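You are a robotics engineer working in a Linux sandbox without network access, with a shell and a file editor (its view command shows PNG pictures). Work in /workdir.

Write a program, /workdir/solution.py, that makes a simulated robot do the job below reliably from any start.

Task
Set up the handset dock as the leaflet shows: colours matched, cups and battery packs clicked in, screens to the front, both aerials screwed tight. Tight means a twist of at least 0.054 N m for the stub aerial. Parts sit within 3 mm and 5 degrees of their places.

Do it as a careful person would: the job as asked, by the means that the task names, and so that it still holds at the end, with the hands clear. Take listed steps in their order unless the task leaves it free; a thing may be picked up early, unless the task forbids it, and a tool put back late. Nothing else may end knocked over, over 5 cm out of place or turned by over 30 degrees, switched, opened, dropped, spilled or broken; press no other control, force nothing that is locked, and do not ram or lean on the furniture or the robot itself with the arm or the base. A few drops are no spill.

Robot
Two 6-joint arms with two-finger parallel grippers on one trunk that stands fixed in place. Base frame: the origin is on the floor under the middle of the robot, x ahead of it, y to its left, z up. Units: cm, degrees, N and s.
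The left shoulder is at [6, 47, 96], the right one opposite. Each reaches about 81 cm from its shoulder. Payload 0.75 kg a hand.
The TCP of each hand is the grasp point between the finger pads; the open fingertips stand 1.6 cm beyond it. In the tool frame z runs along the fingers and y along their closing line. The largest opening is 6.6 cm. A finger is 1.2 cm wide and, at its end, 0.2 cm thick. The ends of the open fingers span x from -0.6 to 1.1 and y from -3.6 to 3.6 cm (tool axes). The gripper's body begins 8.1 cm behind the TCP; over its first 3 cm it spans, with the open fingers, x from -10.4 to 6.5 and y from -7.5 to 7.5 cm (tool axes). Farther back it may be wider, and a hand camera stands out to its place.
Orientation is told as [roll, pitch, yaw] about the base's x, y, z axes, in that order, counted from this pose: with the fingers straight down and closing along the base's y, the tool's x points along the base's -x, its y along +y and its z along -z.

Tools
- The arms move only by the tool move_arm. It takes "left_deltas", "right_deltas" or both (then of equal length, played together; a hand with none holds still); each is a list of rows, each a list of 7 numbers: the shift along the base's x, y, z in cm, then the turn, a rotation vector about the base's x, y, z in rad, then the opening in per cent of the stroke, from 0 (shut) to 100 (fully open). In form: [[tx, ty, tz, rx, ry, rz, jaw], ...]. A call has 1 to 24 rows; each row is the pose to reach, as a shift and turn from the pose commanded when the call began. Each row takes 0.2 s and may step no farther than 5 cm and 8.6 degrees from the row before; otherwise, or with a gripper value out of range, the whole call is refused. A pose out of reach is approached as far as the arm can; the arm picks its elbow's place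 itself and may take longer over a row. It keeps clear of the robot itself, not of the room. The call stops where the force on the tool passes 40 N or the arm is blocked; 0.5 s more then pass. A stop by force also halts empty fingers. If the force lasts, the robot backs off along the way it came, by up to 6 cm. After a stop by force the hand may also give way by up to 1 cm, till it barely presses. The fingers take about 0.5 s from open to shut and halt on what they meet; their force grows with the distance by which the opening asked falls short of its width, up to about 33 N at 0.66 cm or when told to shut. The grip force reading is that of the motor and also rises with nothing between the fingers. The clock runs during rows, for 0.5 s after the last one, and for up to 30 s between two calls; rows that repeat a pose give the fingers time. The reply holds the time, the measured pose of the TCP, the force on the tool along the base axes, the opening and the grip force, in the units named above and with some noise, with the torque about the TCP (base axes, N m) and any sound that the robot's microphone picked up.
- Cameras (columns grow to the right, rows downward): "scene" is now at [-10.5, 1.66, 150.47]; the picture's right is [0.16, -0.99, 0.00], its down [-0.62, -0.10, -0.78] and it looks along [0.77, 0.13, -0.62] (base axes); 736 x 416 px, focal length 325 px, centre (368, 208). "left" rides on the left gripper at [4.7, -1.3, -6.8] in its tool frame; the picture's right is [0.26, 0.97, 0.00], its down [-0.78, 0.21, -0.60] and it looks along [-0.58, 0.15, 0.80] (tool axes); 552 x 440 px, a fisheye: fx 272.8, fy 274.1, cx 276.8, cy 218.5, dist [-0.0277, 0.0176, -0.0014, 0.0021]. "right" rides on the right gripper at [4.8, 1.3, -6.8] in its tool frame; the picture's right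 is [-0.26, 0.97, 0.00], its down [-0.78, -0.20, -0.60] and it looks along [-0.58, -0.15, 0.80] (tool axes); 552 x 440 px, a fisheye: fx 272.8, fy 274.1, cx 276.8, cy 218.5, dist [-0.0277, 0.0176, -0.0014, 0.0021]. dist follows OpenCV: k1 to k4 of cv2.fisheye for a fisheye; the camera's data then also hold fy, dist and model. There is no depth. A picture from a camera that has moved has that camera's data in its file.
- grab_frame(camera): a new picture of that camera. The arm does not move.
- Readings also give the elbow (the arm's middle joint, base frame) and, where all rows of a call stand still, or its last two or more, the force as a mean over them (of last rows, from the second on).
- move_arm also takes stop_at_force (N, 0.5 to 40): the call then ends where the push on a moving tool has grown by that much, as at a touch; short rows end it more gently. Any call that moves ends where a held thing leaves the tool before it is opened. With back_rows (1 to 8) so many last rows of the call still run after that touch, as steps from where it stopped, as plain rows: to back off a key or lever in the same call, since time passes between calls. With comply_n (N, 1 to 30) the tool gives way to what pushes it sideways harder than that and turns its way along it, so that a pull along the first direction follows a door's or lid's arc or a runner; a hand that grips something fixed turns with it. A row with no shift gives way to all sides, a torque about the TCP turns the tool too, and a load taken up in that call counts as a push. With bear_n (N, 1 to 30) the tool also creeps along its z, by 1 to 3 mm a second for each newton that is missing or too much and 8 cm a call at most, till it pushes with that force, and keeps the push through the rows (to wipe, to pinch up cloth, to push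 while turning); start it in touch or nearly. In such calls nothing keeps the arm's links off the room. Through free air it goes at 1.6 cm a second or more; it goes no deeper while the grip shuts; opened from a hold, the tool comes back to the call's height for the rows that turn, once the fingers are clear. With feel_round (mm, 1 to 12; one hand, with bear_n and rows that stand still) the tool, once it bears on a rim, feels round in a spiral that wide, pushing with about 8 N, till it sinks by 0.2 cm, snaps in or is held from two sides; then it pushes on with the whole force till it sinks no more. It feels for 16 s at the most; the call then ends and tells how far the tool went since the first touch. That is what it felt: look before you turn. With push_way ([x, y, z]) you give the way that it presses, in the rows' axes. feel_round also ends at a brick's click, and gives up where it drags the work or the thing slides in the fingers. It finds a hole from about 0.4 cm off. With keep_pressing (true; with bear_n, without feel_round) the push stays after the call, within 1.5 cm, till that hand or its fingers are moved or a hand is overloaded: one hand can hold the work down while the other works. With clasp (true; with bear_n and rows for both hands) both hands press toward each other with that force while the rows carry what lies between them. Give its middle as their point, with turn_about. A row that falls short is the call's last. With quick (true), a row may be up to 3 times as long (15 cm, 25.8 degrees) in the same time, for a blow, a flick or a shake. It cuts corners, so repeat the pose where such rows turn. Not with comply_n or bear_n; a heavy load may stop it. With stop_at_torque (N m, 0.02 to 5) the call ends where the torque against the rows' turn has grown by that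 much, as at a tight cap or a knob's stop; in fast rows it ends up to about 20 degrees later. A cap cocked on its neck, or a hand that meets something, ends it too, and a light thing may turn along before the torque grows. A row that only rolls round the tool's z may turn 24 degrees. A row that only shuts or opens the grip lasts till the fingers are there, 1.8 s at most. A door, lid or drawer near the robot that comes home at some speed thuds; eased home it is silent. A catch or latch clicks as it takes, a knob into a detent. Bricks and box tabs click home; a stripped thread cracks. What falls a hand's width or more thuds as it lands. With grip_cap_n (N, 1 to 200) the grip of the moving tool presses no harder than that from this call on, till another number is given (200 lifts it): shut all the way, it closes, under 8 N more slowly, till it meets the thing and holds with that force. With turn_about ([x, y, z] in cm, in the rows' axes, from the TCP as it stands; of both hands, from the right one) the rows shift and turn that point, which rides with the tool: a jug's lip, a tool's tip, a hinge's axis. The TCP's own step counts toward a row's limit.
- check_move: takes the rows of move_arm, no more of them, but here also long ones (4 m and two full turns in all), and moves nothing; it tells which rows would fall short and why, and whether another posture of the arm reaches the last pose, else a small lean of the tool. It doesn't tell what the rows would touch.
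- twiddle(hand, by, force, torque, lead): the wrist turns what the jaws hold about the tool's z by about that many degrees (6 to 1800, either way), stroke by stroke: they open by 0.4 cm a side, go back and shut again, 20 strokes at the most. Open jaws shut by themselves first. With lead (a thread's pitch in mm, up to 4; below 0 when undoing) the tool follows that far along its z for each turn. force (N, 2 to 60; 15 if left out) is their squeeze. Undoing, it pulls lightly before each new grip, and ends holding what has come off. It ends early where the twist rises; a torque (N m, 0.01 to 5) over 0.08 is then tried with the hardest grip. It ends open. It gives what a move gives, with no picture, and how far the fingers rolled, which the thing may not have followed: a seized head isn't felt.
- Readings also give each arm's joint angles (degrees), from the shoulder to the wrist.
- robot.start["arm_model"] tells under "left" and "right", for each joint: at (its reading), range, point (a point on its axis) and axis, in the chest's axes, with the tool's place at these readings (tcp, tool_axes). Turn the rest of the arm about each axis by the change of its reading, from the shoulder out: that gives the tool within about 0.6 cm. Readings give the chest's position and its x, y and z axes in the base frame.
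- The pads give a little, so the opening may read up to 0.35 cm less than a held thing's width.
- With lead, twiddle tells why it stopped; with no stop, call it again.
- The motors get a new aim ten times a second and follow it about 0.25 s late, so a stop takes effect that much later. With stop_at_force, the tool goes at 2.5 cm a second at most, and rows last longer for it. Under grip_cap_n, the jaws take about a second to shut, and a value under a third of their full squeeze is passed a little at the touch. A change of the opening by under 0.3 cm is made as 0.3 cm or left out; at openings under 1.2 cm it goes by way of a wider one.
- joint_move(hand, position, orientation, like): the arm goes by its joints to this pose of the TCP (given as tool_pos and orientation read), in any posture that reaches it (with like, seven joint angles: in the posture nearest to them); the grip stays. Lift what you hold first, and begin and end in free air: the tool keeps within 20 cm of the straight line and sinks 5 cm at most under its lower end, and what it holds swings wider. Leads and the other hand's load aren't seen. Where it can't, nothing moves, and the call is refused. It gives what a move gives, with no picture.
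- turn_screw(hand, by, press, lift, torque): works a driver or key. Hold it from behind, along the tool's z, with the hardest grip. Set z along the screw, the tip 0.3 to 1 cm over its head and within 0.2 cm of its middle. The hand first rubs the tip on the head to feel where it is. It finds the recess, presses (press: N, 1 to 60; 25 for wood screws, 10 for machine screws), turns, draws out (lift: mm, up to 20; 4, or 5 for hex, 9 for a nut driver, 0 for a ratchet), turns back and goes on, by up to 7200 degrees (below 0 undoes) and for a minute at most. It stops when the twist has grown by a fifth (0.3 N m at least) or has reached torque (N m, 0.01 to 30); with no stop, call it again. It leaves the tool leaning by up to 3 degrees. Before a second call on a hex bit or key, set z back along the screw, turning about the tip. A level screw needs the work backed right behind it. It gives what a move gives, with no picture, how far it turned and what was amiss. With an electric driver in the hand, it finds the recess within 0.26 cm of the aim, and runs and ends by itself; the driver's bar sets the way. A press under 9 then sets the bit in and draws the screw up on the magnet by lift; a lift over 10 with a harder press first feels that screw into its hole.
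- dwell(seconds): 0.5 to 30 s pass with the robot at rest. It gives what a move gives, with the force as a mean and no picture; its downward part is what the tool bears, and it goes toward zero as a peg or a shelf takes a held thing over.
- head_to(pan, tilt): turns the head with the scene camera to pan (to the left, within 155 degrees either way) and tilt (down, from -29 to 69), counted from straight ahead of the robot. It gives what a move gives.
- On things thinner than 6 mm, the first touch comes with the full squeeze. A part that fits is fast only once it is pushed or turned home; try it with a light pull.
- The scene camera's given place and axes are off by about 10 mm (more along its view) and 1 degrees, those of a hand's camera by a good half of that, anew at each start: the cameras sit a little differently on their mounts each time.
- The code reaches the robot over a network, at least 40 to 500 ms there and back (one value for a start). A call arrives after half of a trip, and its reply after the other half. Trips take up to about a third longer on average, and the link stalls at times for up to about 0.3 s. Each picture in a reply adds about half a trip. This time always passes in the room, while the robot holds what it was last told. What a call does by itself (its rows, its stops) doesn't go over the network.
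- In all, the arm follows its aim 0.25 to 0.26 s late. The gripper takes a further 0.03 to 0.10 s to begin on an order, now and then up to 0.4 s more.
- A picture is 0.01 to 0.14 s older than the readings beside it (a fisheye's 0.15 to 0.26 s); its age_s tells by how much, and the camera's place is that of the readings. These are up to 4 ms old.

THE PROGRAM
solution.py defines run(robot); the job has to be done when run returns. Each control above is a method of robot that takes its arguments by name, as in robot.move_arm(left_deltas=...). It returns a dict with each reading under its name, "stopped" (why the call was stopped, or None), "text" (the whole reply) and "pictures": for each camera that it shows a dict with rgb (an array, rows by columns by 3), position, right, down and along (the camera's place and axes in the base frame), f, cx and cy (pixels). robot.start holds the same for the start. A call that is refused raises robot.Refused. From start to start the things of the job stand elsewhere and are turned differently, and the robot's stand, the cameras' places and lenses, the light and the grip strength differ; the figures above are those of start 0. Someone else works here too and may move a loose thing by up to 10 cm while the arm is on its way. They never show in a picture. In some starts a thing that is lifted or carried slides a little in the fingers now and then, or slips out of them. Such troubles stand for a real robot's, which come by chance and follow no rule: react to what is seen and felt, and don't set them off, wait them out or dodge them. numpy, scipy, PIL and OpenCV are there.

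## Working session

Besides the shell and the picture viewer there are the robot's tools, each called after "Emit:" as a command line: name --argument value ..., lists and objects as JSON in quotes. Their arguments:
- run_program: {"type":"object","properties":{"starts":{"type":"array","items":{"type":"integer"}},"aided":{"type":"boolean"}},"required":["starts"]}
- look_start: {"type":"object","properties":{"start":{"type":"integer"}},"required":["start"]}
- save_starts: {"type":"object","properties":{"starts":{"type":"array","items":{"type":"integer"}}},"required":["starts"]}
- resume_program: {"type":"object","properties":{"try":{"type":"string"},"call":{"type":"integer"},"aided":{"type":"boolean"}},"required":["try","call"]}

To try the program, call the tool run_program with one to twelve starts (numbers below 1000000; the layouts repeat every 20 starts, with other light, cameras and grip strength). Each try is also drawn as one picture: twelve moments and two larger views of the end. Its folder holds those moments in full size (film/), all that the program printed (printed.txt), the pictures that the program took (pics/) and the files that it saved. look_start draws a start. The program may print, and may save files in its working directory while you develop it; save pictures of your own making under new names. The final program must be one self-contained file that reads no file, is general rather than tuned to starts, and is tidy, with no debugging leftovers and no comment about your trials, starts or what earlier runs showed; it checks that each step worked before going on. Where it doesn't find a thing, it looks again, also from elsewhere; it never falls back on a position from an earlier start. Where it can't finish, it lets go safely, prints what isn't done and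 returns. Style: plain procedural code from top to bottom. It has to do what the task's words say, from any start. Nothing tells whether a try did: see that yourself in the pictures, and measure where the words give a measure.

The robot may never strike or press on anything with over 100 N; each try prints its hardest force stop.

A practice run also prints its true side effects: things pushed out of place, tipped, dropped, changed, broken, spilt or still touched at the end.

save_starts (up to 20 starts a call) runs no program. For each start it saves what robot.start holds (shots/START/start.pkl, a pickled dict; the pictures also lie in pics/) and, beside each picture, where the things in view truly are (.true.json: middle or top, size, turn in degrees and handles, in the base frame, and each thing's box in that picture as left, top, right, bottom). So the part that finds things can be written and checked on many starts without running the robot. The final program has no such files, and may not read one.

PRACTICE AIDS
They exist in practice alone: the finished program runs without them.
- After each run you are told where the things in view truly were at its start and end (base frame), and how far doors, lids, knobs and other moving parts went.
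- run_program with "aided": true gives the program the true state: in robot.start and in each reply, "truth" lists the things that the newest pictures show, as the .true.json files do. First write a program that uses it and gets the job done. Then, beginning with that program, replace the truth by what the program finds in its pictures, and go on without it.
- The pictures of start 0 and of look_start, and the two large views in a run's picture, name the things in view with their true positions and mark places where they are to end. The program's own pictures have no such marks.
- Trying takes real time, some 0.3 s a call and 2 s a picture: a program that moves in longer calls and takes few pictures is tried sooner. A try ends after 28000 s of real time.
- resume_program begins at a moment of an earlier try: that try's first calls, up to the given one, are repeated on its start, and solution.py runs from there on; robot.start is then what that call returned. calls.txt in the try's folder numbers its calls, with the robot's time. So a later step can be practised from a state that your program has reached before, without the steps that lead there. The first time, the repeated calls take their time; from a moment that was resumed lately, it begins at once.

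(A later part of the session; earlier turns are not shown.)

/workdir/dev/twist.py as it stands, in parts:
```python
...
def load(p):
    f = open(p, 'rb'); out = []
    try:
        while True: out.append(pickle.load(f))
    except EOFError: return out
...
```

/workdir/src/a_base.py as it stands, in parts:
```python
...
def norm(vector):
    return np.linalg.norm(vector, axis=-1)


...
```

Emit:
run_program --starts '[300,301,302,303,304,305,306,307,308,309,310,311]'

```text
start 300: the program ran to its end; ended at 2894 s after 1483 calls; force stops 0; side effects: none; picture: runs/038_start300/film.png
truly, at the start (base frame, cm): blue handset middle [59.0, 31.5, 76.9], turned -88.0 degrees; blue stylus middle [46.2, -34.9, 81.0], turned -90.0 degrees; green handset middle [59.0, 40.0, 76.9], turned -92.0 degrees; green stylus middle [46.2, -23.9, 81.0], turned -90.0 degrees; yellow handset middle [59.0, 23.0, 76.9], turned -89.0 degrees; yellow stylus middle [46.2, -29.4, 81.0], turned -90.0 degrees; blue cup middle [63.0, -34.0, 77.7], turned -86.0 degrees; battery pack middle [44.5, 26.0, 76.5], turned -93.0 degrees; green cup middle [63.0, -23.5, 77.7], turned -93.0 degrees; battery pack middle [44.5, 18.0, 76.5], turned -88.0 degrees; yellow cup middle [54.5, -29.5, 77.7], turned -88.0 degrees; battery pack middle [44.5, 10.0, 76.5], turned -86.0 degrees; stub aerial middle [53.5, -21.5, 80.2], turned -90.0 degrees; stub aerial middle [53.5, -37.5, 80.2], turned -90.0 degrees; dock board middle [53.0, 1.0, 76.4], turned -90.0 degrees; charging dock middle [56.5, 1.0, 77.6], turned -90.0 degrees
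truly, at the end (base frame, cm): blue handset middle [56.5, 12.1, 85.1], turned 93.0 degrees; blue stylus middle [53.1, 6.9, 81.3], turned -34.0 degrees; green handset middle [57.0, 2.1, 85.1], turned 93.0 degrees; green stylus middle [53.7, -3.0, 81.3], turned -58.0 degrees; yellow handset middle [57.6, -7.8, 85.1], turned 93.0 degrees; yellow stylus middle [54.2, -13.1, 81.3], turned -73.0 degrees; blue cup middle [56.4, 12.1, 79.9], turned -87.0 degrees; battery pack middle [58.3, 2.2, 85.8], turned 93.0 degrees; green cup middle [57.0, 2.1, 79.9], turned -87.0 degrees; battery pack middle [57.8, 12.1, 85.8], turned 93.0 degrees; yellow cup middle [57.6, -7.9, 79.9], turned -87.0 degrees; battery pack middle [58.9, -7.7, 85.8], turned 93.0 degrees; stub aerial middle [60.6, 16.1, 83.4], turned -78.0 degrees; stub aerial middle [62.3, -13.4, 83.4], turned 30.0 degrees; teal t-shirt middle [47.1, -58.6, 78.7], its own corners (two of the hem, then the upper outer ends) [[47.0, -66.6, 75.2], [46.0, -59.2, 75.1], [56.4, -53.7, 75.1], [38.8, -64.0, 75.1]], the middle of its top edge [48.4, -50.3, 75.5], 19% lying open
truly, parts that move: left drawer of the table slides from 0 (shut) to 310 (open) mm: 0 at the start, 0 to 0 on the way, 0 at the end; right drawer of the table slides from 0 (shut) to 310 (open) mm: 0 at the start, 0 to 0 on the way, 0 at the end; brown mailer left front ear turns from 90 (shut) to 0 (open) degrees: -0 at the start, -0 to -0 on the way, -0 at the end
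The styli lean by 1.5 degrees at most.
The left aerial took a twist of about 0.21 N m.
The right aerial took a twist of about 0.17 N m.
The styli lean by 1.7 degrees at most.
The dock is set up.

start 301: the program ran to its end; ended at 2019 s after 1136 calls; force stops 0; side effects: none; picture: runs/038_start301/film.png
truly, at the start (base frame, cm): blue handset middle [49.0, 21.5, 76.9], turned -88.0 degrees; blue stylus middle [36.2, -44.9, 81.0], turned -90.0 degrees; green handset middle [49.0, 30.0, 76.9], turned -92.0 degrees; green stylus middle [36.2, -33.9, 81.0], turned -90.0 degrees; yellow handset middle [49.0, 13.0, 76.9], turned -89.0 degrees; yellow stylus middle [36.2, -39.4, 81.0], turned -90.0 degrees; blue cup middle [53.0, -44.0, 77.7], turned -86.0 degrees; battery pack middle [34.5, 16.0, 76.5], turned -93.0 degrees; green cup middle [53.0, -33.5, 77.7], turned -93.0 degrees; battery pack middle [34.5, 8.0, 76.5], turned -88.0 degrees; yellow cup middle [44.5, -39.5, 77.7], turned -88.0 degrees; battery pack middle [34.5, 0.0, 76.5], turned -86.0 degrees; stub aerial middle [43.5, -31.5, 80.2], turned -90.0 degrees; stub aerial middle [43.5, -47.5, 80.2], turned -90.0 degrees; charging dock middle [46.5, -9.0, 77.6], turned -90.0 degrees; dock board middle [43.0, -9.0, 76.4], turned -90.0 degrees
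truly, at the end (base frame, cm): blue handset middle [44.9, 2.2, 85.1], turned 93.0 degrees; blue stylus middle [41.5, -3.1, 81.3], turned 173.0 degrees; green handset middle [45.5, -7.8, 85.1], turned 93.0 degrees; green stylus middle [42.2, -13.1, 81.3], turned -35.0 degrees; yellow handset middle [46.1, -17.8, 85.1], turned 94.0 degrees; yellow stylus middle [42.9, -23.0, 81.3], turned 15.0 degrees; blue cup middle [44.8, 2.2, 79.9], turned -86.0 degrees; battery pack middle [46.8, -7.7, 85.8], turned 93.0 degrees; green cup middle [45.5, -7.8, 79.9], turned -86.0 degrees; battery pack middle [46.2, 2.3, 85.8], turned 93.0 degrees; yellow cup middle [46.2, -17.8, 79.9], turned -86.0 degrees; battery pack middle [47.4, -17.7, 85.8], turned 94.0 degrees; stub aerial middle [49.0, 6.3, 83.4], turned -59.0 degrees; stub aerial middle [50.9, -23.3, 83.4], turned 32.0 degrees; teal t-shirt middle [37.1, -68.6, 78.7], its own corners (two of the hem, then the upper outer ends) [[37.0, -76.6, 75.2], [35.9, -69.2, 75.1], [46.4, -63.7, 75.1], [28.8, -74.0, 75.1]], the middle of its top edge [38.4, -60.2, 75.5], 19% lying open; washcloth middle [58.0, -64.8, 77.2], its own corners [[56.9, -69.6, 75.3], [64.1, -60.8, 75.3], [54.6, -62.7, 78.9], [48.7, -71.8, 75.3]], 28% lying open
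truly, parts that move: left drawer of the table slides from 0 (shut) to 310 (open) mm: 0 at the start, 0 to 0 on the way, 0 at the end; right drawer of the table slides from 0 (shut) to 310 (open) mm: 0 at the start, 0 to 0 on the way, 0 at the end
The styli lean by 1.0 degrees at most.
The left aerial took a twist of about 0.24 N m.
The right aerial took a twist of about 0.09 N m.
The styli lean by 0.5 degrees at most.
The dock is set up.

start 302: the program ran to its end; ended at 2248 s after 1303 calls; force stops 0; side effects: none; picture: runs/038_start302/film.png
truly, at the start (base frame, cm): blue handset middle [44.0, 31.5, 76.9], turned -88.0 degrees; blue stylus middle [31.2, -34.9, 81.0], turned -90.0 degrees; green handset middle [44.0, 40.0, 76.9], turned -92.0 degrees; green stylus middle [31.2, -23.9, 81.0], turned -90.0 degrees; yellow handset middle [44.0, 23.0, 76.9], turned -89.0 degrees; yellow stylus middle [31.2, -29.4, 81.0], turned -90.0 degrees; blue cup middle [48.0, -34.0, 77.7], turned -86.0 degrees; battery pack middle [29.5, 26.0, 76.5], turned -93.0 degrees; green cup middle [48.0, -23.5, 77.7], turned -93.0 degrees; battery pack middle [29.5, 18.0, 76.5], turned -88.0 degrees; yellow cup middle [39.5, -29.5, 77.7], turned -88.0 degrees; battery pack middle [29.5, 10.0, 76.5], turned -86.0 degrees; stub aerial middle [38.5, -21.5, 80.2], turned -90.0 degrees; stub aerial middle [38.5, -37.5, 80.2], turned -90.0 degrees; charging dock middle [41.5, 1.0, 77.6], turned -90.0 degrees; dock board middle [38.0, 1.0, 76.4], turned -90.0 degrees
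truly, at the end (base frame, cm): blue handset middle [41.4, 12.0, 85.1], turned 91.0 degrees; blue stylus middle [37.9, 7.0, 81.3], turned 12.0 degrees; green handset middle [41.5, 2.0, 85.1], turned 90.0 degrees; green stylus middle [37.8, -3.0, 81.3], turned -56.0 degrees; yellow handset middle [41.5, -7.9, 85.1], turned 90.0 degrees; yellow stylus middle [37.9, -13.0, 81.3], turned -33.0 degrees; blue cup middle [41.5, 12.1, 79.9], turned -90.0 degrees; battery pack middle [42.8, 2.0, 85.8], turned 90.0 degrees; green cup middle [41.5, 2.1, 79.9], turned -90.0 degrees; yellow cup middle [41.5, -7.9, 79.9], turned -90.0 degrees; battery pack middle [42.8, -7.9, 85.8], turned 90.0 degrees; stub aerial middle [45.8, 15.9, 83.4], turned -157.0 degrees; stub aerial middle [45.9, -13.7, 83.4], turned -14.0 degrees; teal t-shirt middle [32.1, -58.6, 78.7], its own corners (two of the hem, then the upper outer ends) [[32.1, -66.6, 75.2], [31.0, -59.2, 75.1], [41.5, -53.7, 75.1], [23.9, -64.0, 75.1]], the middle of its top edge [33.4, -50.2, 75.5], 19% lying open; washcloth middle [53.0, -54.8, 77.2], its own corners [[51.9, -59.6, 75.3], [59.1, -50.8, 75.3], [49.6, -52.7, 78.9], [43.7, -61.8, 75.3]], 28% lying open
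The styli lean by 0.6 degrees at most.
The left aerial took a twist of about 0.15 N m.
The right aerial took a twist of about 0.12 N m.
The styli lean by 0.7 degrees at most.
The dock is set up.

start 303: the program ran to its end; ended at 2308 s after 1298 calls; force stops 0; side effects: none; picture: runs/038_start303/film.png
truly, at the start (base frame, cm): blue handset middle [44.0, 26.5, 76.9], turned -88.0 degrees; blue stylus middle [31.2, -39.9, 81.0], turned -90.0 degrees; green handset middle [44.0, 35.0, 76.9], turned -92.0 degrees; green stylus middle [31.2, -28.9, 81.0], turned -90.0 degrees; yellow handset middle [44.0, 18.0, 76.9], turned -89.0 degrees; yellow stylus middle [31.2, -34.4, 81.0], turned -90.0 degrees; blue cup middle [48.0, -39.0, 77.7], turned -86.0 degrees; battery pack middle [29.5, 21.0, 76.5], turned -93.0 degrees; green cup middle [48.0, -28.5, 77.7], turned -93.0 degrees; battery pack middle [29.5, 13.0, 76.5], turned -88.0 degrees; yellow cup middle [39.5, -34.5, 77.7], turned -88.0 degrees; battery pack middle [30.7, 4.8, 76.5], turned 32.0 degrees; stub aerial middle [38.5, -26.5, 80.2], turned -90.0 degrees; stub aerial middle [38.5, -42.5, 80.2], turned -90.0 degrees; charging dock middle [41.5, -4.0, 77.6], turned -90.0 degrees; dock board middle [38.0, -4.0, 76.4], turned -90.0 degrees
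truly, at the end (base frame, cm): blue handset middle [41.7, 7.0, 85.1], turned 89.0 degrees; blue stylus middle [38.1, 2.1, 81.3], turned 113.0 degrees; green handset middle [41.6, -2.9, 85.1], turned 90.0 degrees; green stylus middle [38.0, -7.9, 81.3], turned -10.0 degrees; yellow handset middle [41.6, -12.9, 85.1], turned 90.0 degrees; yellow stylus middle [37.9, -17.9, 81.3], turned -79.0 degrees; blue cup middle [41.7, 7.1, 79.9], turned -91.0 degrees; battery pack middle [42.9, -2.9, 85.8], turned 90.0 degrees; green cup middle [41.6, -2.9, 79.9], turned -90.0 degrees; battery pack middle [43.0, 7.0, 85.8], turned 89.0 degrees; yellow cup middle [41.6, -12.9, 79.9], turned -90.0 degrees; battery pack middle [42.9, -12.9, 85.8], turned 90.0 degrees; stub aerial middle [46.2, 10.9, 83.4], turned -148.0 degrees; stub aerial middle [45.9, -18.7, 83.4], turned -16.0 degrees; teal t-shirt middle [32.1, -63.6, 78.7], its own corners (two of the hem, then the upper outer ends) [[32.1, -71.6, 75.2], [31.0, -64.2, 75.1], [41.5, -58.7, 75.1], [23.9, -69.0, 75.1]], the middle of its top edge [33.4, -55.2, 75.5], 19% lying open; washcloth middle [53.0, -59.8, 77.2], its own corners [[51.9, -64.6, 75.3], [59.1, -55.8, 75.3], [49.6, -57.7, 78.9], [43.7, -66.8, 75.3]], 28% lying open
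The styli lean by 1.6 degrees at most.
The left aerial took a twist of about 0.17 N m.
The right aerial took a twist of about 0.15 N m.
The styli lean by 0.3 degrees at most.
The dock is set up.

start 304: the program ran to its end; ended at 2000 s after 1012 calls; force stops 0; side effects: none; picture: runs/038_start304/film.png
truly, at the start (base frame, cm): blue handset middle [44.0, 31.5, 76.9], turned -88.0 degrees; blue stylus middle [31.2, -34.9, 81.0], turned -90.0 degrees; green handset middle [44.0, 40.0, 76.9], turned -92.0 degrees; green stylus middle [31.2, -23.9, 81.0], turned -90.0 degrees; yellow handset middle [44.0, 23.0, 76.9], turned -89.0 degrees; yellow stylus middle [31.2, -29.4, 81.0], turned -90.0 degrees; blue cup middle [48.0, -34.0, 77.7], turned -86.0 degrees; battery pack middle [29.6, 27.8, 76.5], turned -114.0 degrees; green cup middle [48.0, -23.5, 77.7], turned -93.0 degrees; battery pack middle [29.5, 18.0, 76.5], turned -88.0 degrees; yellow cup middle [39.5, -29.5, 77.7], turned -88.0 degrees; battery pack middle [29.5, 10.0, 76.5], turned -86.0 degrees; stub aerial middle [38.5, -21.5, 80.2], turned -90.0 degrees; stub aerial middle [38.5, -37.5, 80.2], turned -90.0 degrees; charging dock middle [41.5, 1.0, 77.6], turned -90.0 degrees; dock board middle [38.0, 1.0, 76.4], turned -90.0 degrees
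truly, at the end (base frame, cm): blue handset middle [41.4, 12.0, 85.1], turned 91.0 degrees; blue stylus middle [37.8, 7.0, 81.3], turned 10.0 degrees; green handset middle [41.5, 2.0, 85.1], turned 91.0 degrees; green stylus middle [37.9, -3.0, 81.3], turned -72.0 degrees; yellow handset middle [41.5, -8.0, 85.1], turned 91.0 degrees; yellow stylus middle [38.0, -12.9, 81.3], turned -42.0 degrees; blue cup middle [41.4, 12.0, 79.9], turned -90.0 degrees; battery pack middle [42.8, 2.0, 85.8], turned 91.0 degrees; green cup middle [41.5, 2.0, 79.9], turned -90.0 degrees; battery pack middle [42.7, 12.0, 85.8], turned 91.0 degrees; yellow cup middle [41.5, -8.0, 79.9], turned -89.0 degrees; battery pack middle [42.8, -8.0, 85.8], turned 91.0 degrees; stub aerial middle [45.8, 15.9, 83.4], turned -177.0 degrees; stub aerial middle [45.9, -13.7, 83.4], turned -56.0 degrees; teal t-shirt middle [32.1, -58.6, 78.7], its own corners (two of the hem, then the upper outer ends) [[32.0, -66.6, 75.2], [31.0, -59.2, 75.1], [41.4, -53.7, 75.1], [23.8, -64.0, 75.1]], the middle of its top edge [33.4, -50.2, 75.5], 19% lying open; washcloth middle [53.0, -54.8, 77.2], its own corners [[51.9, -59.6, 75.3], [59.1, -50.8, 75.3], [49.6, -52.7, 78.9], [43.7, -61.8, 75.3]], 28% lying open
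The styli lean by 1.7 degrees at most.
The left aerial took a twist of about 0.18 N m.
The right aerial took a twist of about 0.08 N m.
The styli lean by 1.0 degrees at most.
The dock is set up.

start 305: the program ran to its end; ended at 2209 s after 1286 calls; force stops 0; side effects: none; picture: runs/038_start305/film.png
truly, at the start (base frame, cm): blue handset middle [49.0, 36.5, 76.9], turned -88.0 degrees; blue stylus middle [36.2, -29.9, 81.0], turned -90.0 degrees; green handset middle [49.0, 45.0, 76.9], turned -92.0 degrees; green stylus middle [36.2, -18.9, 81.0], turned -90.0 degrees; yellow handset middle [49.0, 28.0, 76.9], turned -89.0 degrees; yellow stylus middle [36.2, -24.4, 81.0], turned -90.0 degrees; blue cup middle [53.0, -29.0, 77.7], turned -86.0 degrees; battery pack middle [33.5, 32.3, 76.5], turned 85.0 degrees; green cup middle [53.0, -18.5, 77.7], turned -93.0 degrees; battery pack middle [34.5, 23.0, 76.5], turned -88.0 degrees; yellow cup middle [43.9, -26.4, 77.7], turned 20.0 degrees; battery pack middle [34.5, 15.0, 76.5], turned -86.0 degrees; stub aerial middle [43.5, -16.5, 80.2], turned -90.0 degrees; stub aerial middle [43.5, -32.5, 80.2], turned -90.0 degrees; charging dock middle [46.5, 6.0, 77.6], turned -90.0 degrees; dock board middle [43.0, 6.0, 76.4], turned -90.0 degrees
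truly, at the end (base frame, cm): blue handset middle [46.3, 16.9, 85.1], turned 89.0 degrees; blue stylus middle [42.6, 12.0, 81.3], turned -11.0 degrees; green handset middle [46.2, 6.8, 85.1], turned 89.0 degrees; green stylus middle [42.5, 1.9, 81.3], turned -58.0 degrees; yellow handset middle [46.1, -3.1, 85.1], turned 89.0 degrees; yellow stylus middle [42.4, -8.1, 81.3], turned -58.0 degrees; blue cup middle [46.3, 16.9, 79.9], turned -90.0 degrees; battery pack middle [47.5, 6.8, 85.8], turned 89.0 degrees; green cup middle [46.2, 6.9, 79.9], turned -91.0 degrees; battery pack middle [47.6, 16.9, 85.8], turned 89.0 degrees; yellow cup middle [46.0, -3.1, 79.9], turned -91.0 degrees; battery pack middle [47.4, -3.1, 85.8], turned 89.0 degrees; stub aerial middle [50.3, -9.0, 83.4], turned -63.0 degrees; teal t-shirt middle [37.1, -53.6, 78.7], its own corners (two of the hem, then the upper outer ends) [[37.1, -61.6, 75.2], [36.0, -54.2, 75.1], [46.5, -48.7, 75.1], [28.9, -59.0, 75.1]], the middle of its top edge [38.4, -45.2, 75.5], 19% lying open; washcloth middle [58.0, -49.8, 77.2], its own corners [[56.9, -54.6, 75.3], [64.1, -45.8, 75.3], [54.6, -47.7, 78.9], [48.7, -56.8, 75.3]], 28% lying open
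truly, parts that move: left drawer of the table slides from 0 (shut) to 310 (open) mm: 0 at the start, 0 to 0 on the way, 0 at the end; right drawer of the table slides from 0 (shut) to 310 (open) mm: 0 at the start, 0 to 0 on the way, 0 at the end; brown mailer left front ear turns from 90 (shut) to 0 (open) degrees: -0 at the start, -0 to -0 on the way, -0 at the end
The styli lean by 2.8 degrees at most.
The left aerial took a twist of about 0.19 N m.
The right aerial took a twist of about 0.13 N m.
The styli lean by 0.6 degrees at most.
The dock is set up.

start 306: the program ran to its end; ended at 1915 s after 1059 calls; force stops 0; side effects: none; picture: runs/038_start306/film.png
truly, at the start (base frame, cm): blue handset middle [49.0, 31.5, 76.9], turned -88.0 degrees; blue stylus middle [36.2, -34.9, 81.0], turned -90.0 degrees; green handset middle [49.0, 40.0, 76.9], turned -92.0 degrees; green stylus middle [36.2, -23.9, 81.0], turned -90.0 degrees; yellow handset middle [49.0, 23.0, 76.9], turned -89.0 degrees; yellow stylus middle [36.2, -29.4, 81.0], turned -90.0 degrees; blue cup middle [53.0, -34.0, 77.7], turned -86.0 degrees; battery pack middle [33.4, 25.1, 76.5], turned 179.0 degrees; green cup middle [53.0, -23.5, 77.7], turned -93.0 degrees; battery pack middle [34.5, 18.0, 76.5], turned -88.0 degrees; yellow cup middle [44.5, -29.5, 77.7], turned -88.0 degrees; battery pack middle [34.5, 10.0, 76.5], turned -86.0 degrees; stub aerial middle [43.5, -21.5, 80.2], turned -90.0 degrees; stub aerial middle [43.5, -37.5, 80.2], turned -90.0 degrees; charging dock middle [46.5, 1.0, 77.6], turned -90.0 degrees; dock board middle [43.0, 1.0, 76.4], turned -90.0 degrees
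truly, at the end (base frame, cm): blue handset middle [46.1, 11.8, 85.1], turned 90.0 degrees; blue stylus middle [42.5, 6.9, 81.3], turned -20.0 degrees; green handset middle [46.2, 1.9, 85.1], turned 90.0 degrees; green stylus middle [42.6, -3.1, 81.3], turned -98.0 degrees; yellow handset middle [46.3, -8.0, 85.1], turned 90.0 degrees; yellow stylus middle [42.6, -13.1, 81.3], turned 2.0 degrees; blue cup middle [46.1, 11.9, 79.9], turned -90.0 degrees; battery pack middle [47.5, 1.9, 85.8], turned 90.0 degrees; green cup middle [46.1, 1.9, 79.9], turned -89.0 degrees; battery pack middle [47.4, 11.8, 85.8], turned 90.0 degrees; yellow cup middle [46.2, -8.1, 79.9], turned -90.0 degrees; battery pack middle [47.6, -8.0, 85.8], turned 90.0 degrees; stub aerial middle [50.5, 15.7, 83.4], turned -119.0 degrees; stub aerial middle [50.6, -13.9, 83.4], turned -54.0 degrees; teal t-shirt middle [37.1, -58.6, 78.7], its own corners (two of the hem, then the upper outer ends) [[37.0, -66.6, 75.2], [36.0, -59.2, 75.1], [46.4, -53.7, 75.1], [28.8, -64.0, 75.1]], the middle of its top edge [38.4, -50.2, 75.5], 19% lying open; washcloth middle [58.0, -54.8, 77.2], its own corners [[56.9, -59.6, 75.3], [64.1, -50.8, 75.3], [54.6, -52.7, 78.9], [48.7, -61.8, 75.3]], 28% lying open
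truly, parts that move: left drawer of the table slides from 0 (shut) to 310 (open) mm: 0 at the start, 0 to 0 on the way, 0 at the end; right drawer of the table slides from 0 (shut) to 310 (open) mm: 0 at the start, 0 to 0 on the way, 0 at the end
The styli lean by 0.5 degrees at most.
The left aerial took a twist of about 0.19 N m.
The right aerial took a twist of about 0.12 N m.
The styli lean by 0.6 degrees at most.
The dock is set up.

start 307: the program ran to its end; ended at 2883 s after 1713 calls; force stops 0; side effects: none; picture: runs/038_start307/film.png
truly, at the start (base frame, cm): blue handset middle [59.0, 31.5, 76.9], turned -88.0 degrees; blue stylus middle [46.2, -34.9, 81.0], turned -90.0 degrees; green handset middle [60.9, 39.2, 76.9], turned -83.0 degrees; green stylus middle [46.2, -23.9, 81.0], turned -90.0 degrees; yellow handset middle [59.0, 23.0, 76.9], turned -89.0 degrees; yellow stylus middle [46.2, -29.4, 81.0], turned -90.0 degrees; blue cup middle [62.0, -32.2, 77.7], turned -72.0 degrees; battery pack middle [43.6, 24.2, 76.5], turned 89.0 degrees; green cup middle [63.0, -23.5, 77.7], turned -93.0 degrees; battery pack middle [44.5, 18.0, 76.5], turned -88.0 degrees; yellow cup middle [54.5, -29.5, 77.7], turned -88.0 degrees; battery pack middle [44.5, 10.0, 76.5], turned -86.0 degrees; stub aerial middle [53.5, -21.5, 80.2], turned -90.0 degrees; stub aerial middle [53.5, -37.5, 80.2], turned -90.0 degrees; dock board middle [53.0, 1.0, 76.4], turned -90.0 degrees; charging dock middle [56.5, 1.0, 77.6], turned -90.0 degrees
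truly, at the end (base frame, cm): blue handset middle [56.0, 11.8, 85.1], turned 90.0 degrees; blue stylus middle [52.3, 6.8, 81.3], turned -137.0 degrees; green handset middle [56.0, 1.9, 85.1], turned 90.0 degrees; green stylus middle [52.4, -3.2, 81.3], turned -46.0 degrees; yellow handset middle [56.1, -8.1, 85.1], turned 90.0 degrees; yellow stylus middle [52.4, -13.2, 81.3], turned -78.0 degrees; blue cup middle [55.9, 11.8, 79.9], turned -90.0 degrees; battery pack middle [57.4, 1.9, 85.8], turned 90.0 degrees; green cup middle [56.0, 1.8, 79.9], turned -90.0 degrees; battery pack middle [57.3, 11.8, 85.8], turned 90.0 degrees; yellow cup middle [56.0, -8.2, 79.9], turned -90.0 degrees; battery pack middle [57.4, -8.1, 85.8], turned 90.0 degrees; stub aerial middle [60.3, 15.7, 83.4], turned -74.0 degrees; stub aerial middle [60.5, -13.9, 83.4], turned 24.0 degrees; teal t-shirt middle [47.1, -58.6, 78.7], its own corners (two of the hem, then the upper outer ends) [[47.0, -66.6, 75.2], [46.0, -59.2, 75.1], [56.4, -53.7, 75.1], [38.8, -64.0, 75.1]], the middle of its top edge [48.4, -50.3, 75.5], 19% lying open
truly, parts that move: left drawer of the table slides from 0 (shut) to 310 (open) mm: 0 at the start, 0 to 0 on the way, 0 at the end; right drawer of the table slides from 0 (shut) to 310 (open) mm: 0 at the start, 0 to 0 on the way, 0 at the end; brown mailer left front ear turns from 90 (shut) to 0 (open) degrees: -0 at the start, -0 to -0 on the way, -0 at the end
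The styli lean by 0.6 degrees at most.
The left aerial took a twist of about 0.19 N m.
The right aerial took a twist of about 0.24 N m.
The styli lean by 0.5 degrees at most.
The dock is set up.

start 308: the program ran to its end; ended at 1767 s after 995 calls; force stops 0; side effects: none; picture: runs/038_start308/film.png
truly, at the start (base frame, cm): blue handset middle [49.0, 36.5, 76.9], turned -88.0 degrees; blue stylus middle [36.2, -29.9, 81.0], turned -90.0 degrees; green handset middle [49.0, 45.0, 76.9], turned -92.0 degrees; green stylus middle [36.2, -18.9, 81.0], turned -90.0 degrees; yellow handset middle [49.0, 28.0, 76.9], turned -89.0 degrees; yellow stylus middle [36.2, -24.4, 81.0], turned -90.0 degrees; blue cup middle [53.9, -30.2, 77.7], turned -55.0 degrees; battery pack middle [32.5, 31.7, 76.5], turned 144.0 degrees; green cup middle [53.0, -18.5, 77.7], turned -93.0 degrees; battery pack middle [34.5, 23.0, 76.5], turned -88.0 degrees; yellow cup middle [44.5, -24.5, 77.7], turned -88.0 degrees; battery pack middle [34.5, 15.0, 76.5], turned -86.0 degrees; stub aerial middle [43.5, -16.5, 80.2], turned -90.0 degrees; stub aerial middle [43.5, -32.5, 80.2], turned -90.0 degrees; charging dock middle [46.5, 6.0, 77.6], turned -90.0 degrees; dock board middle [43.0, 6.0, 76.4], turned -90.0 degrees
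truly, at the end (base frame, cm): blue handset middle [46.3, 17.0, 85.1], turned 91.0 degrees; blue stylus middle [42.7, 11.9, 81.3], turned -33.0 degrees; green handset middle [46.5, 7.0, 85.1], turned 91.0 degrees; green stylus middle [42.9, 2.0, 81.3], turned -58.0 degrees; yellow handset middle [46.6, -2.9, 85.1], turned 91.0 degrees; yellow stylus middle [43.0, -8.0, 81.3], turned -62.0 degrees; blue cup middle [46.3, 17.0, 79.9], turned -89.0 degrees; green cup middle [46.4, 7.0, 79.9], turned -89.0 degrees; yellow cup middle [46.6, -3.0, 79.9], turned -89.0 degrees; battery pack middle [47.9, -2.9, 85.8], turned 91.0 degrees; stub aerial middle [51.1, -8.7, 83.4], turned -64.0 degrees; teal t-shirt middle [37.1, -53.6, 78.7], its own corners (two of the hem, then the upper outer ends) [[37.1, -61.6, 75.2], [36.0, -54.2, 75.1], [46.5, -48.7, 75.1], [28.9, -59.0, 75.1]], the middle of its top edge [38.4, -45.2, 75.5], 19% lying open; washcloth middle [58.0, -49.8, 77.2], its own corners [[56.9, -54.6, 75.3], [64.1, -45.8, 75.3], [54.6, -47.7, 78.9], [48.7, -56.8, 75.3]], 28% lying open
truly, parts that move: left drawer of the table slides from 0 (shut) to 310 (open) mm: 0 at the start, 0 to 0 on the way, 0 at the end; right drawer of the table slides from 0 (shut) to 310 (open) mm: 0 at the start, 0 to 0 on the way, 0 at the end; brown mailer left front ear turns from 90 (shut) to 0 (open) degrees: -0 at the start, -0 to -0 on the way, -0 at the end
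The styli lean by 1.9 degrees at most.
The left aerial took a twist of about 0.15 N m.
The right aerial took a twist of about 0.09 N m.
The styli lean by 1.0 degrees at most.
The dock is set up.

start 309: the program ran to its end; ended at 2712 s after 1527 calls; force stops 0; side effects: none; picture: runs/038_start309/film.png
truly, at the start (base frame, cm): blue handset middle [59.0, 31.5, 76.9], turned -88.0 degrees; blue stylus middle [46.2, -34.9, 81.0], turned -90.0 degrees; green handset middle [57.9, 40.9, 76.9], turned 113.0 degrees; green stylus middle [46.2, -23.9, 81.0], turned -90.0 degrees; yellow handset middle [59.0, 23.0, 76.9], turned -89.0 degrees; yellow stylus middle [46.2, -29.4, 81.0], turned -90.0 degrees; blue cup middle [62.2, -33.3, 77.7], turned -124.0 degrees; battery pack middle [44.5, 26.0, 76.5], turned -93.0 degrees; green cup middle [63.0, -23.5, 77.7], turned -93.0 degrees; battery pack middle [44.5, 18.0, 76.5], turned -88.0 degrees; yellow cup middle [54.5, -29.5, 77.7], turned -88.0 degrees; battery pack middle [44.5, 10.0, 76.5], turned -86.0 degrees; stub aerial middle [53.5, -21.5, 80.2], turned -90.0 degrees; stub aerial middle [53.5, -37.5, 80.2], turned -90.0 degrees; dock board middle [53.0, 1.0, 76.4], turned -90.0 degrees; charging dock middle [56.5, 1.0, 77.6], turned -90.0 degrees
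truly, at the end (base frame, cm): blue handset middle [56.9, 11.4, 85.1], turned 91.0 degrees; blue stylus middle [53.4, 6.3, 81.3], turned -134.0 degrees; green handset middle [57.1, 1.4, 85.1], turned 92.0 degrees; green stylus middle [53.7, -3.6, 81.3], turned -56.0 degrees; yellow handset middle [57.4, -8.5, 85.1], turned 91.0 degrees; yellow stylus middle [53.9, -13.7, 81.3], turned -72.0 degrees; blue cup middle [56.9, 11.4, 79.9], turned -89.0 degrees; battery pack middle [58.4, 1.4, 85.8], turned 92.0 degrees; green cup middle [57.1, 1.4, 79.9], turned -88.0 degrees; battery pack middle [58.2, 11.4, 85.8], turned 91.0 degrees; yellow cup middle [57.3, -8.6, 79.9], turned -89.0 degrees; battery pack middle [58.7, -8.5, 85.8], turned 91.0 degrees; stub aerial middle [61.2, 15.3, 83.4], turned -72.0 degrees; stub aerial middle [61.9, -14.3, 83.4], turned -98.0 degrees; teal t-shirt middle [47.1, -58.6, 78.7], its own corners (two of the hem, then the upper outer ends) [[47.1, -66.6, 75.2], [46.0, -59.2, 75.1], [56.5, -53.7, 75.1], [38.9, -64.0, 75.1]], the middle of its top edge [48.4, -50.2, 75.5], 19% lying open
truly, parts that move: left drawer of the table slides from 0 (shut) to 310 (open) mm: 0 at the start, 0 to 0 on the way, 0 at the end; right drawer of the table slides from 0 (shut) to 310 (open) mm: 0 at the start, 0 to 0 on the way, 0 at the end; brown mailer left front ear turns from 90 (shut) to 0 (open) degrees: -0 at the start, -0 to -0 on the way, -0 at the end
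The styli lean by 1.2 degrees at most.
The left aerial took a twist of about 0.14 N m.
The right aerial took a twist of about 0.10 N m.
The styli lean by 0.6 degrees at most.
The dock is set up.

start 310: the program ran to its end; ended at 1880 s after 1091 calls; force stops 0; side effects: none; picture: runs/038_start310/film.png
truly, at the start (base frame, cm): blue handset middle [49.0, 36.5, 76.9], turned -88.0 degrees; blue stylus middle [36.2, -29.9, 81.0], turned -90.0 degrees; green handset middle [49.0, 45.0, 76.9], turned -92.0 degrees; green stylus middle [36.2, -18.9, 81.0], turned -90.0 degrees; yellow handset middle [49.0, 28.0, 76.9], turned -89.0 degrees; yellow stylus middle [36.2, -24.4, 81.0], turned -90.0 degrees; blue cup middle [53.0, -29.0, 77.7], turned -86.0 degrees; battery pack middle [34.5, 31.0, 76.5], turned -93.0 degrees; green cup middle [53.0, -18.5, 77.7], turned -93.0 degrees; battery pack middle [34.5, 23.0, 76.5], turned -88.0 degrees; yellow cup middle [44.5, -24.5, 77.7], turned -88.0 degrees; battery pack middle [34.5, 15.0, 76.5], turned -86.0 degrees; stub aerial middle [43.5, -16.5, 80.2], turned -90.0 degrees; stub aerial middle [43.5, -32.5, 80.2], turned -90.0 degrees; charging dock middle [46.5, 6.0, 77.6], turned -90.0 degrees; dock board middle [43.0, 6.0, 76.4], turned -90.0 degrees
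truly, at the end (base frame, cm): blue handset middle [46.7, 17.0, 85.1], turned 90.0 degrees; blue stylus middle [43.2, 12.0, 81.3], turned -145.0 degrees; green handset middle [46.6, 7.1, 85.1], turned 90.0 degrees; green stylus middle [43.0, 2.1, 81.3], turned -68.0 degrees; yellow handset middle [46.6, -3.0, 85.1], turned 89.0 degrees; yellow stylus middle [43.0, -7.9, 81.3], turned -79.0 degrees; blue cup middle [46.7, 17.1, 79.9], turned -90.0 degrees; green cup middle [46.7, 7.1, 79.9], turned -90.0 degrees; battery pack middle [48.0, 17.0, 85.8], turned 90.0 degrees; yellow cup middle [46.6, -2.9, 79.9], turned -90.0 degrees; battery pack middle [47.9, -3.0, 85.8], turned 89.0 degrees; stub aerial middle [51.0, -8.8, 83.4], turned -57.0 degrees; teal t-shirt middle [37.1, -53.6, 78.7], its own corners (two of the hem, then the upper outer ends) [[37.0, -61.6, 75.2], [36.0, -54.2, 75.1], [46.4, -48.7, 75.1], [28.8, -59.0, 75.1]], the middle of its top edge [38.4, -45.2, 75.5], 19% lying open; washcloth middle [58.0, -49.8, 77.2], its own corners [[56.9, -54.6, 75.3], [64.1, -45.8, 75.3], [54.6, -47.7, 78.9], [48.7, -56.8, 75.3]], 28% lying open
truly, parts that move: left drawer of the table slides from 0 (shut) to 310 (open) mm: 0 at the start, 0 to 0 on the way, 0 at the end; right drawer of the table slides from 0 (shut) to 310 (open) mm: 0 at the start, 0 to 0 on the way, 0 at the end
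The styli lean by 2.1 degrees at most.
The left aerial took a twist of about 0.13 N m.
The right aerial took a twist of about 0.12 N m.
The styli lean by 0.8 degrees at most.
The dock is set up.

start 311: the program ran to its end; ended at 2979 s after 1785 calls; force stops 0; side effects: none; picture: runs/038_start311/film.png
truly, at the start (base frame, cm): blue handset middle [59.0, 26.5, 76.9], turned -88.0 degrees; blue stylus middle [46.2, -39.9, 81.0], turned -90.0 degrees; green handset middle [57.7, 36.3, 76.9], turned 103.0 degrees; green stylus middle [46.2, -28.9, 81.0], turned -90.0 degrees; yellow handset middle [59.0, 18.0, 76.9], turned -89.0 degrees; yellow stylus middle [46.2, -34.4, 81.0], turned -90.0 degrees; blue cup middle [63.0, -39.0, 77.7], turned -86.0 degrees; battery pack middle [44.5, 21.0, 76.5], turned -93.0 degrees; green cup middle [63.0, -28.5, 77.7], turned -93.0 degrees; battery pack middle [44.5, 13.0, 76.5], turned -88.0 degrees; yellow cup middle [54.5, -34.5, 77.7], turned -88.0 degrees; battery pack middle [44.5, 5.0, 76.5], turned -86.0 degrees; stub aerial middle [53.5, -26.5, 80.2], turned -90.0 degrees; stub aerial middle [53.5, -42.5, 80.2], turned -90.0 degrees; dock board middle [53.0, -4.0, 76.4], turned -90.0 degrees; charging dock middle [56.5, -4.0, 77.6], turned -90.0 degrees
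truly, at the end (base frame, cm): blue handset middle [57.2, 7.1, 85.1], turned 88.0 degrees; blue stylus middle [53.6, 2.1, 81.3], turned -147.0 degrees; green handset middle [57.0, -2.9, 85.1], turned 89.0 degrees; green stylus middle [53.3, -7.8, 81.3], turned -45.0 degrees; yellow handset middle [56.8, -12.9, 85.1], turned 89.0 degrees; yellow stylus middle [53.1, -17.9, 81.3], turned -57.0 degrees; blue cup middle [57.2, 7.1, 79.9], turned -91.0 degrees; battery pack middle [58.3, -2.9, 85.8], turned 89.0 degrees; green cup middle [56.9, -2.9, 79.9], turned -91.0 degrees; battery pack middle [58.5, 7.1, 85.8], turned 88.0 degrees; yellow cup middle [56.7, -12.9, 79.9], turned -91.0 degrees; battery pack middle [58.1, -12.9, 85.8], turned 89.0 degrees; stub aerial middle [61.6, 10.8, 83.4], turned -70.0 degrees; stub aerial middle [61.0, -18.8, 83.4], turned -67.0 degrees; teal t-shirt middle [47.1, -63.6, 78.7], its own corners (two of the hem, then the upper outer ends) [[47.0, -71.6, 75.2], [45.9, -64.2, 75.1], [56.4, -58.7, 75.1], [38.8, -69.0, 75.1]], the middle of its top edge [48.4, -55.3, 75.5], 19% lying open
truly, parts that move: left drawer of the table slides from 0 (shut) to 310 (open) mm: 0 at the start, 0 to 0 on the way, 0 at the end; right drawer of the table slides from 0 (shut) to 310 (open) mm: 0 at the start, 0 to 0 on the way, 0 at the end; brown mailer left front ear turns from 90 (shut) to 0 (open) degrees: -0 at the start, -0 to -0 on the way, -0 at the end
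The styli lean by 2.3 degrees at most.
The left aerial took a twist of about 0.12 N m.
The right aerial took a twist of about 0.07 N m.
The styli lean by 1.5 degrees at most.
The dock is set up.
```

```bash
cd /workdir && cp solution.py keep/final_038.py && cp -r src keep/src_b038 && ls runs/038_start308 runs/038_start308/film && ls runs/038_start308/pics | tail -8 && head -5 runs/038_start308/calls.txt | cut -c1-300; for d in runs/038_*; do echo $d; grep -i "heard\|stop\|left the\|block" $d/calls.txt | cut -c1-200 | head -20; done | head -80
```

```text
runs/038_start308:
calls.txt
film
film.png
pics
printed.txt
solution.py

runs/038_start308/film:
00_0s.png
01_55s.png
02_96s.png
03_191s.png
04_301s.png
05_414s.png
06_636s.png
07_829s.png
08_1022s.png
09_1263s.png
10_1479s.png
11_1767s.png
985_right.json
985_right.png
990_left.json
990_left.png
993_left.json
993_left.png
997_left.json
997_left.png
1 2.0 s joint_move
2 3.8 s joint_move
3 5.1 s head_to
4 5.2 s grab_frame
5 8.9 s move_arm
runs/038_start300
runs/038_start301
runs/038_start302
runs/038_start303
runs/038_start304
runs/038_start305
runs/038_start306
runs/038_start307
runs/038_start308
runs/038_start309
runs/038_start310
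runs/038_start311
```

View /workdir/runs/038_start308/film.png

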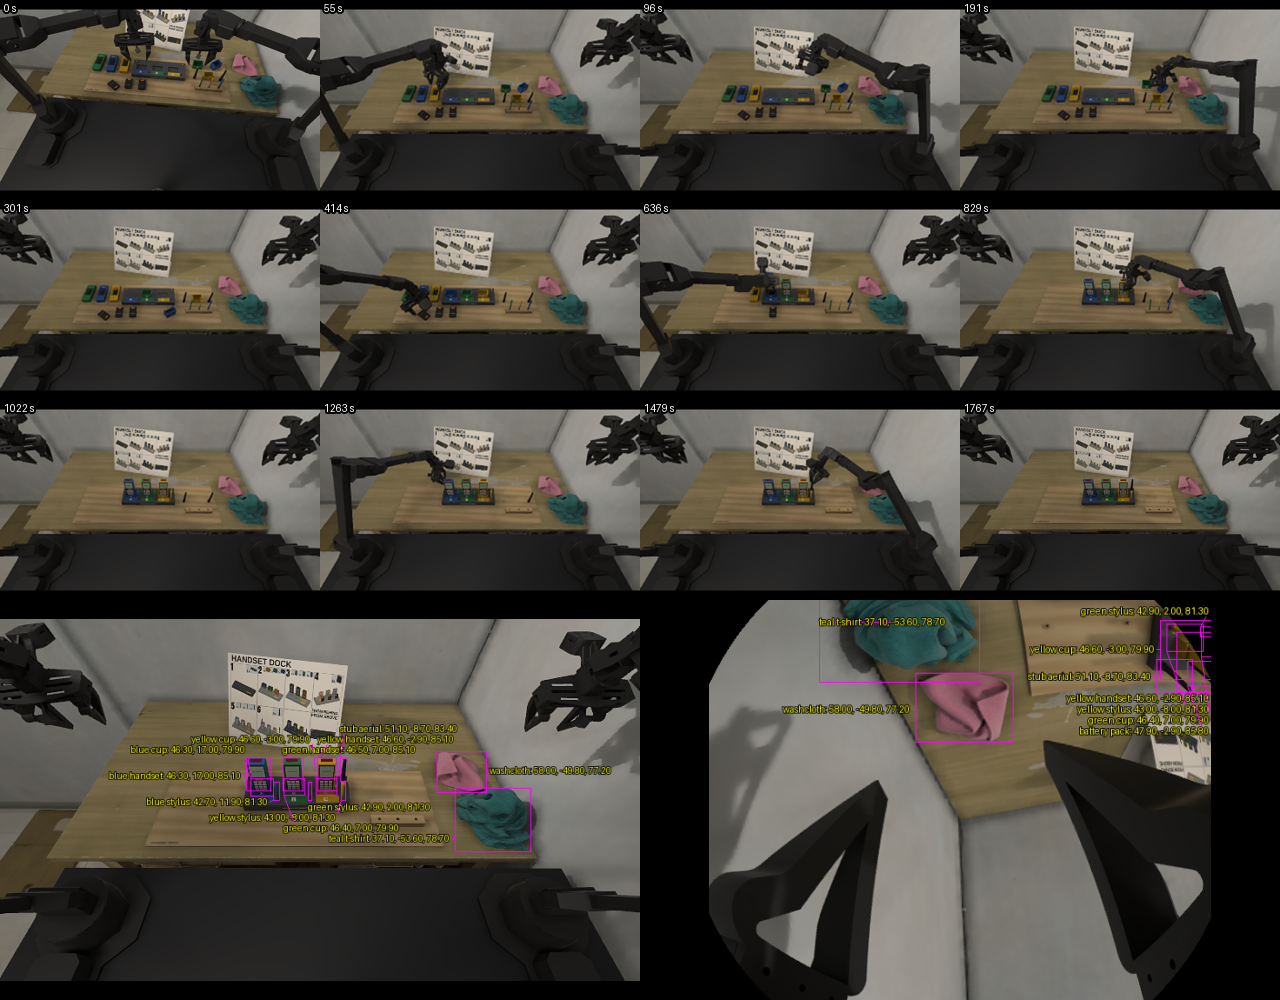

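```bash
cd /workdir && cat > dev/last.py <<'E'
import sys,glob,os
from PIL import Image, ImageDraw
rows=[]
n=int(sys.argv[1])
for d in sys.argv[2:]:
    fs=sorted(glob.glob(f'runs/{d}/pics/*.png'),key=lambda f:int(os.path.basename(f).split('_')[0]))[-n:]
    rows.append(fs)
W,H=440,350
cols=3
per=(n+cols-1)//cols
im=Image.new('RGB',(W*cols,H*per*len(rows)))
for r,fs in enumerate(rows):
    for k,f in enumerate(fs):
        p=Image.open(f).convert('RGB').resize((W,H)).point(lambda v:min(255,int(255*(v/255)**0.7)))
        ImageDraw.Draw(p).text((4,4),f.split('/')[1]+' '+os.path.basename(f),fill='yellow')
        im.paste(p,(W*(k%cols),H*(r*per+k//cols)))
im.save('/tmp/v.png')
E
python3 dev/last.py 6 038_start308 038_start310
```

```text
(no output)
```

View /tmp/v.png

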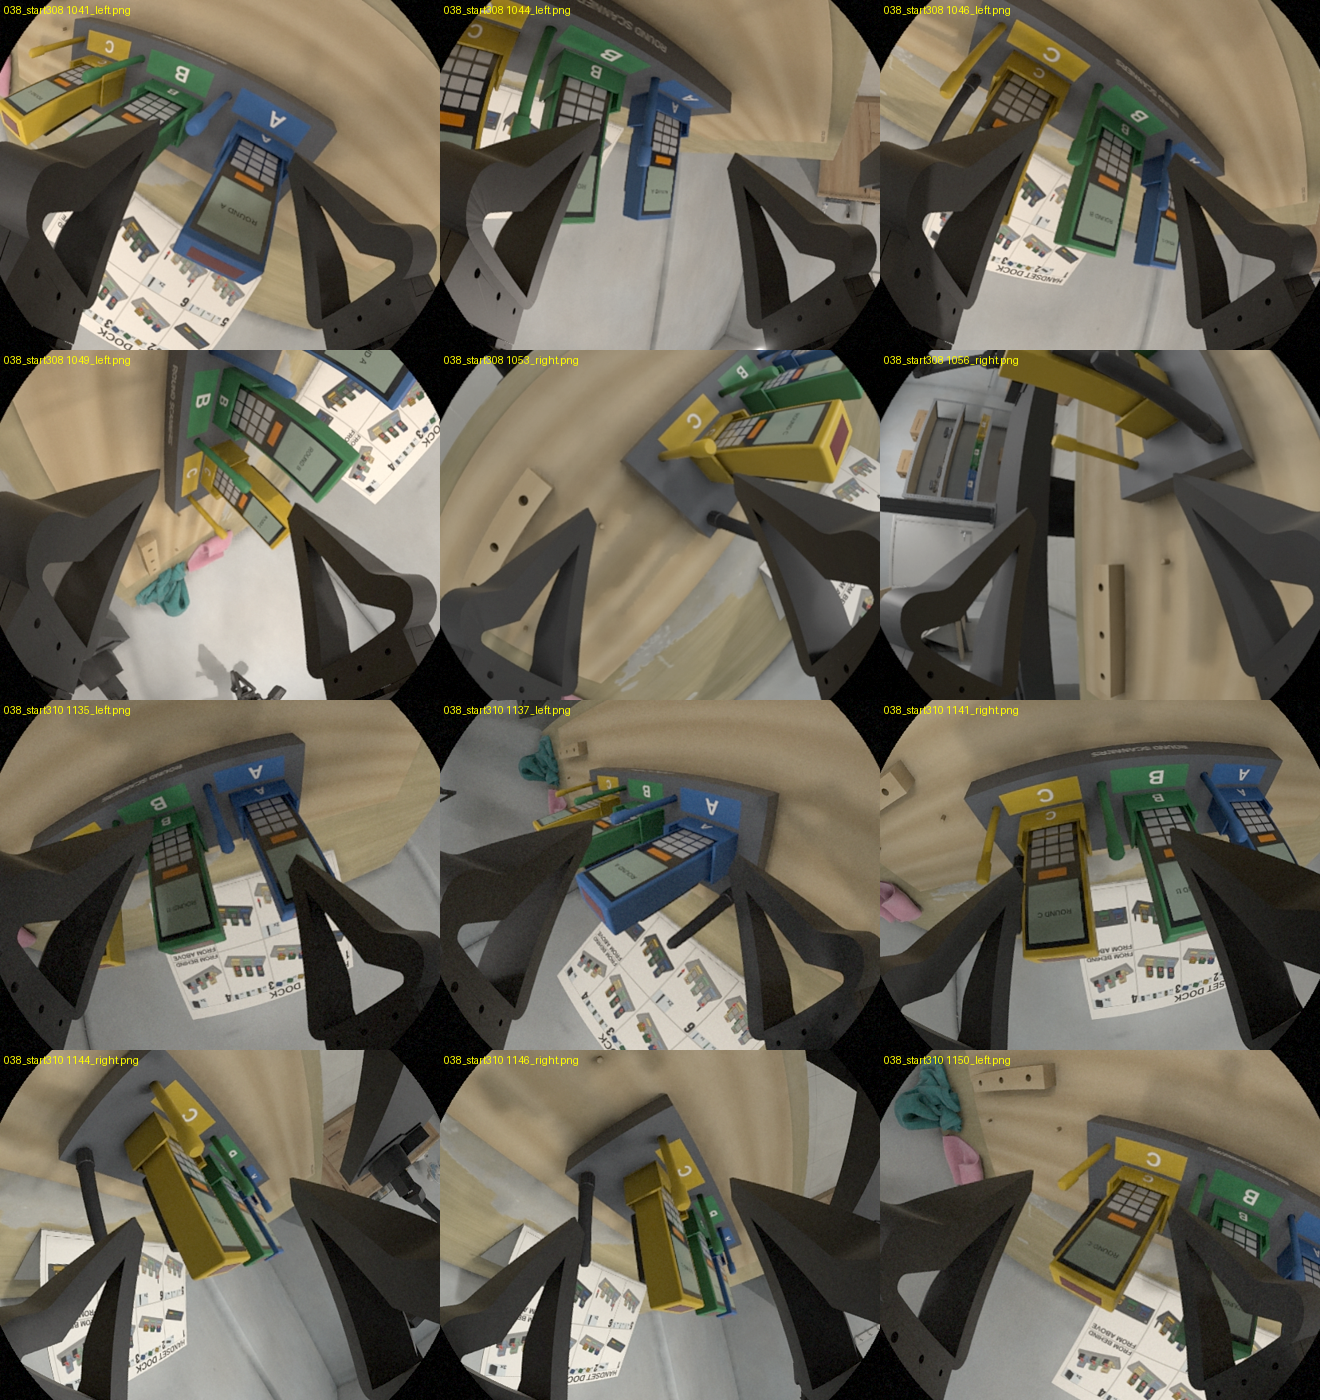

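```bash
cd /workdir && cat > dev/back.py <<'E'
"""latest hand pictures that see the backs of the handsets / the left aerial"""
import sys,glob,os,json,numpy as np
from PIL import Image, ImageDraw
W,H=440,350
rows=[]
for a in sys.argv[1:]:
    d,x,y=a.split(','); x,y=float(x),float(y)
    fs=sorted(glob.glob(f'runs/{d}/pics/*t.png'),key=lambda f:int(os.path.basename(f).split('_')[0]))
    out=[]
    for tgt,need in (([x+2.2,y+10,85.8],1),([x+2.2,y,85.8],1),([x+4.4,y+13.8,80],0)):
        best=None
        for k,f in enumerate(fs):
            if k<len(fs)*0.55: continue
            j=json.load(open(f[:-3]+'json')); p=np.array(j['position']); v=np.array(tgt)-p; L=np.linalg.norm(v); v/=L
            c=v@j['along']; up=-(v@j['down'])
            if c<0.72: continue
            s=(min(-v[0],0.15)*5 if need else min(-v[1],0.2)*5)+k/len(fs)-0.01*L+0.5*min(up,0.2)
            if best is None or s>best[0]: best=(s,f)
        out.append(best[1])
    rows.append(out)
im=Image.new('RGB',(W*3,H*len(rows)))
for r,fs in enumerate(rows):
    for k,f in enumerate(fs):
        p=Image.open(f).convert('RGB').resize((W,H)).point(lambda v:min(255,int(255*(v/255)**0.7)))
        ImageDraw.Draw(p).text((4,4),f.split('/')[1]+' '+os.path.basename(f),fill='yellow')
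        im.paste(p,(W*k,H*r))
im.save('/tmp/v.png')
E
python3 dev/back.py 038_start302,41.5,2 038_start305,46.2,6.9 038_start308,46.4,7 038_start310,46.7,7.1
```

```text
(no output)
```

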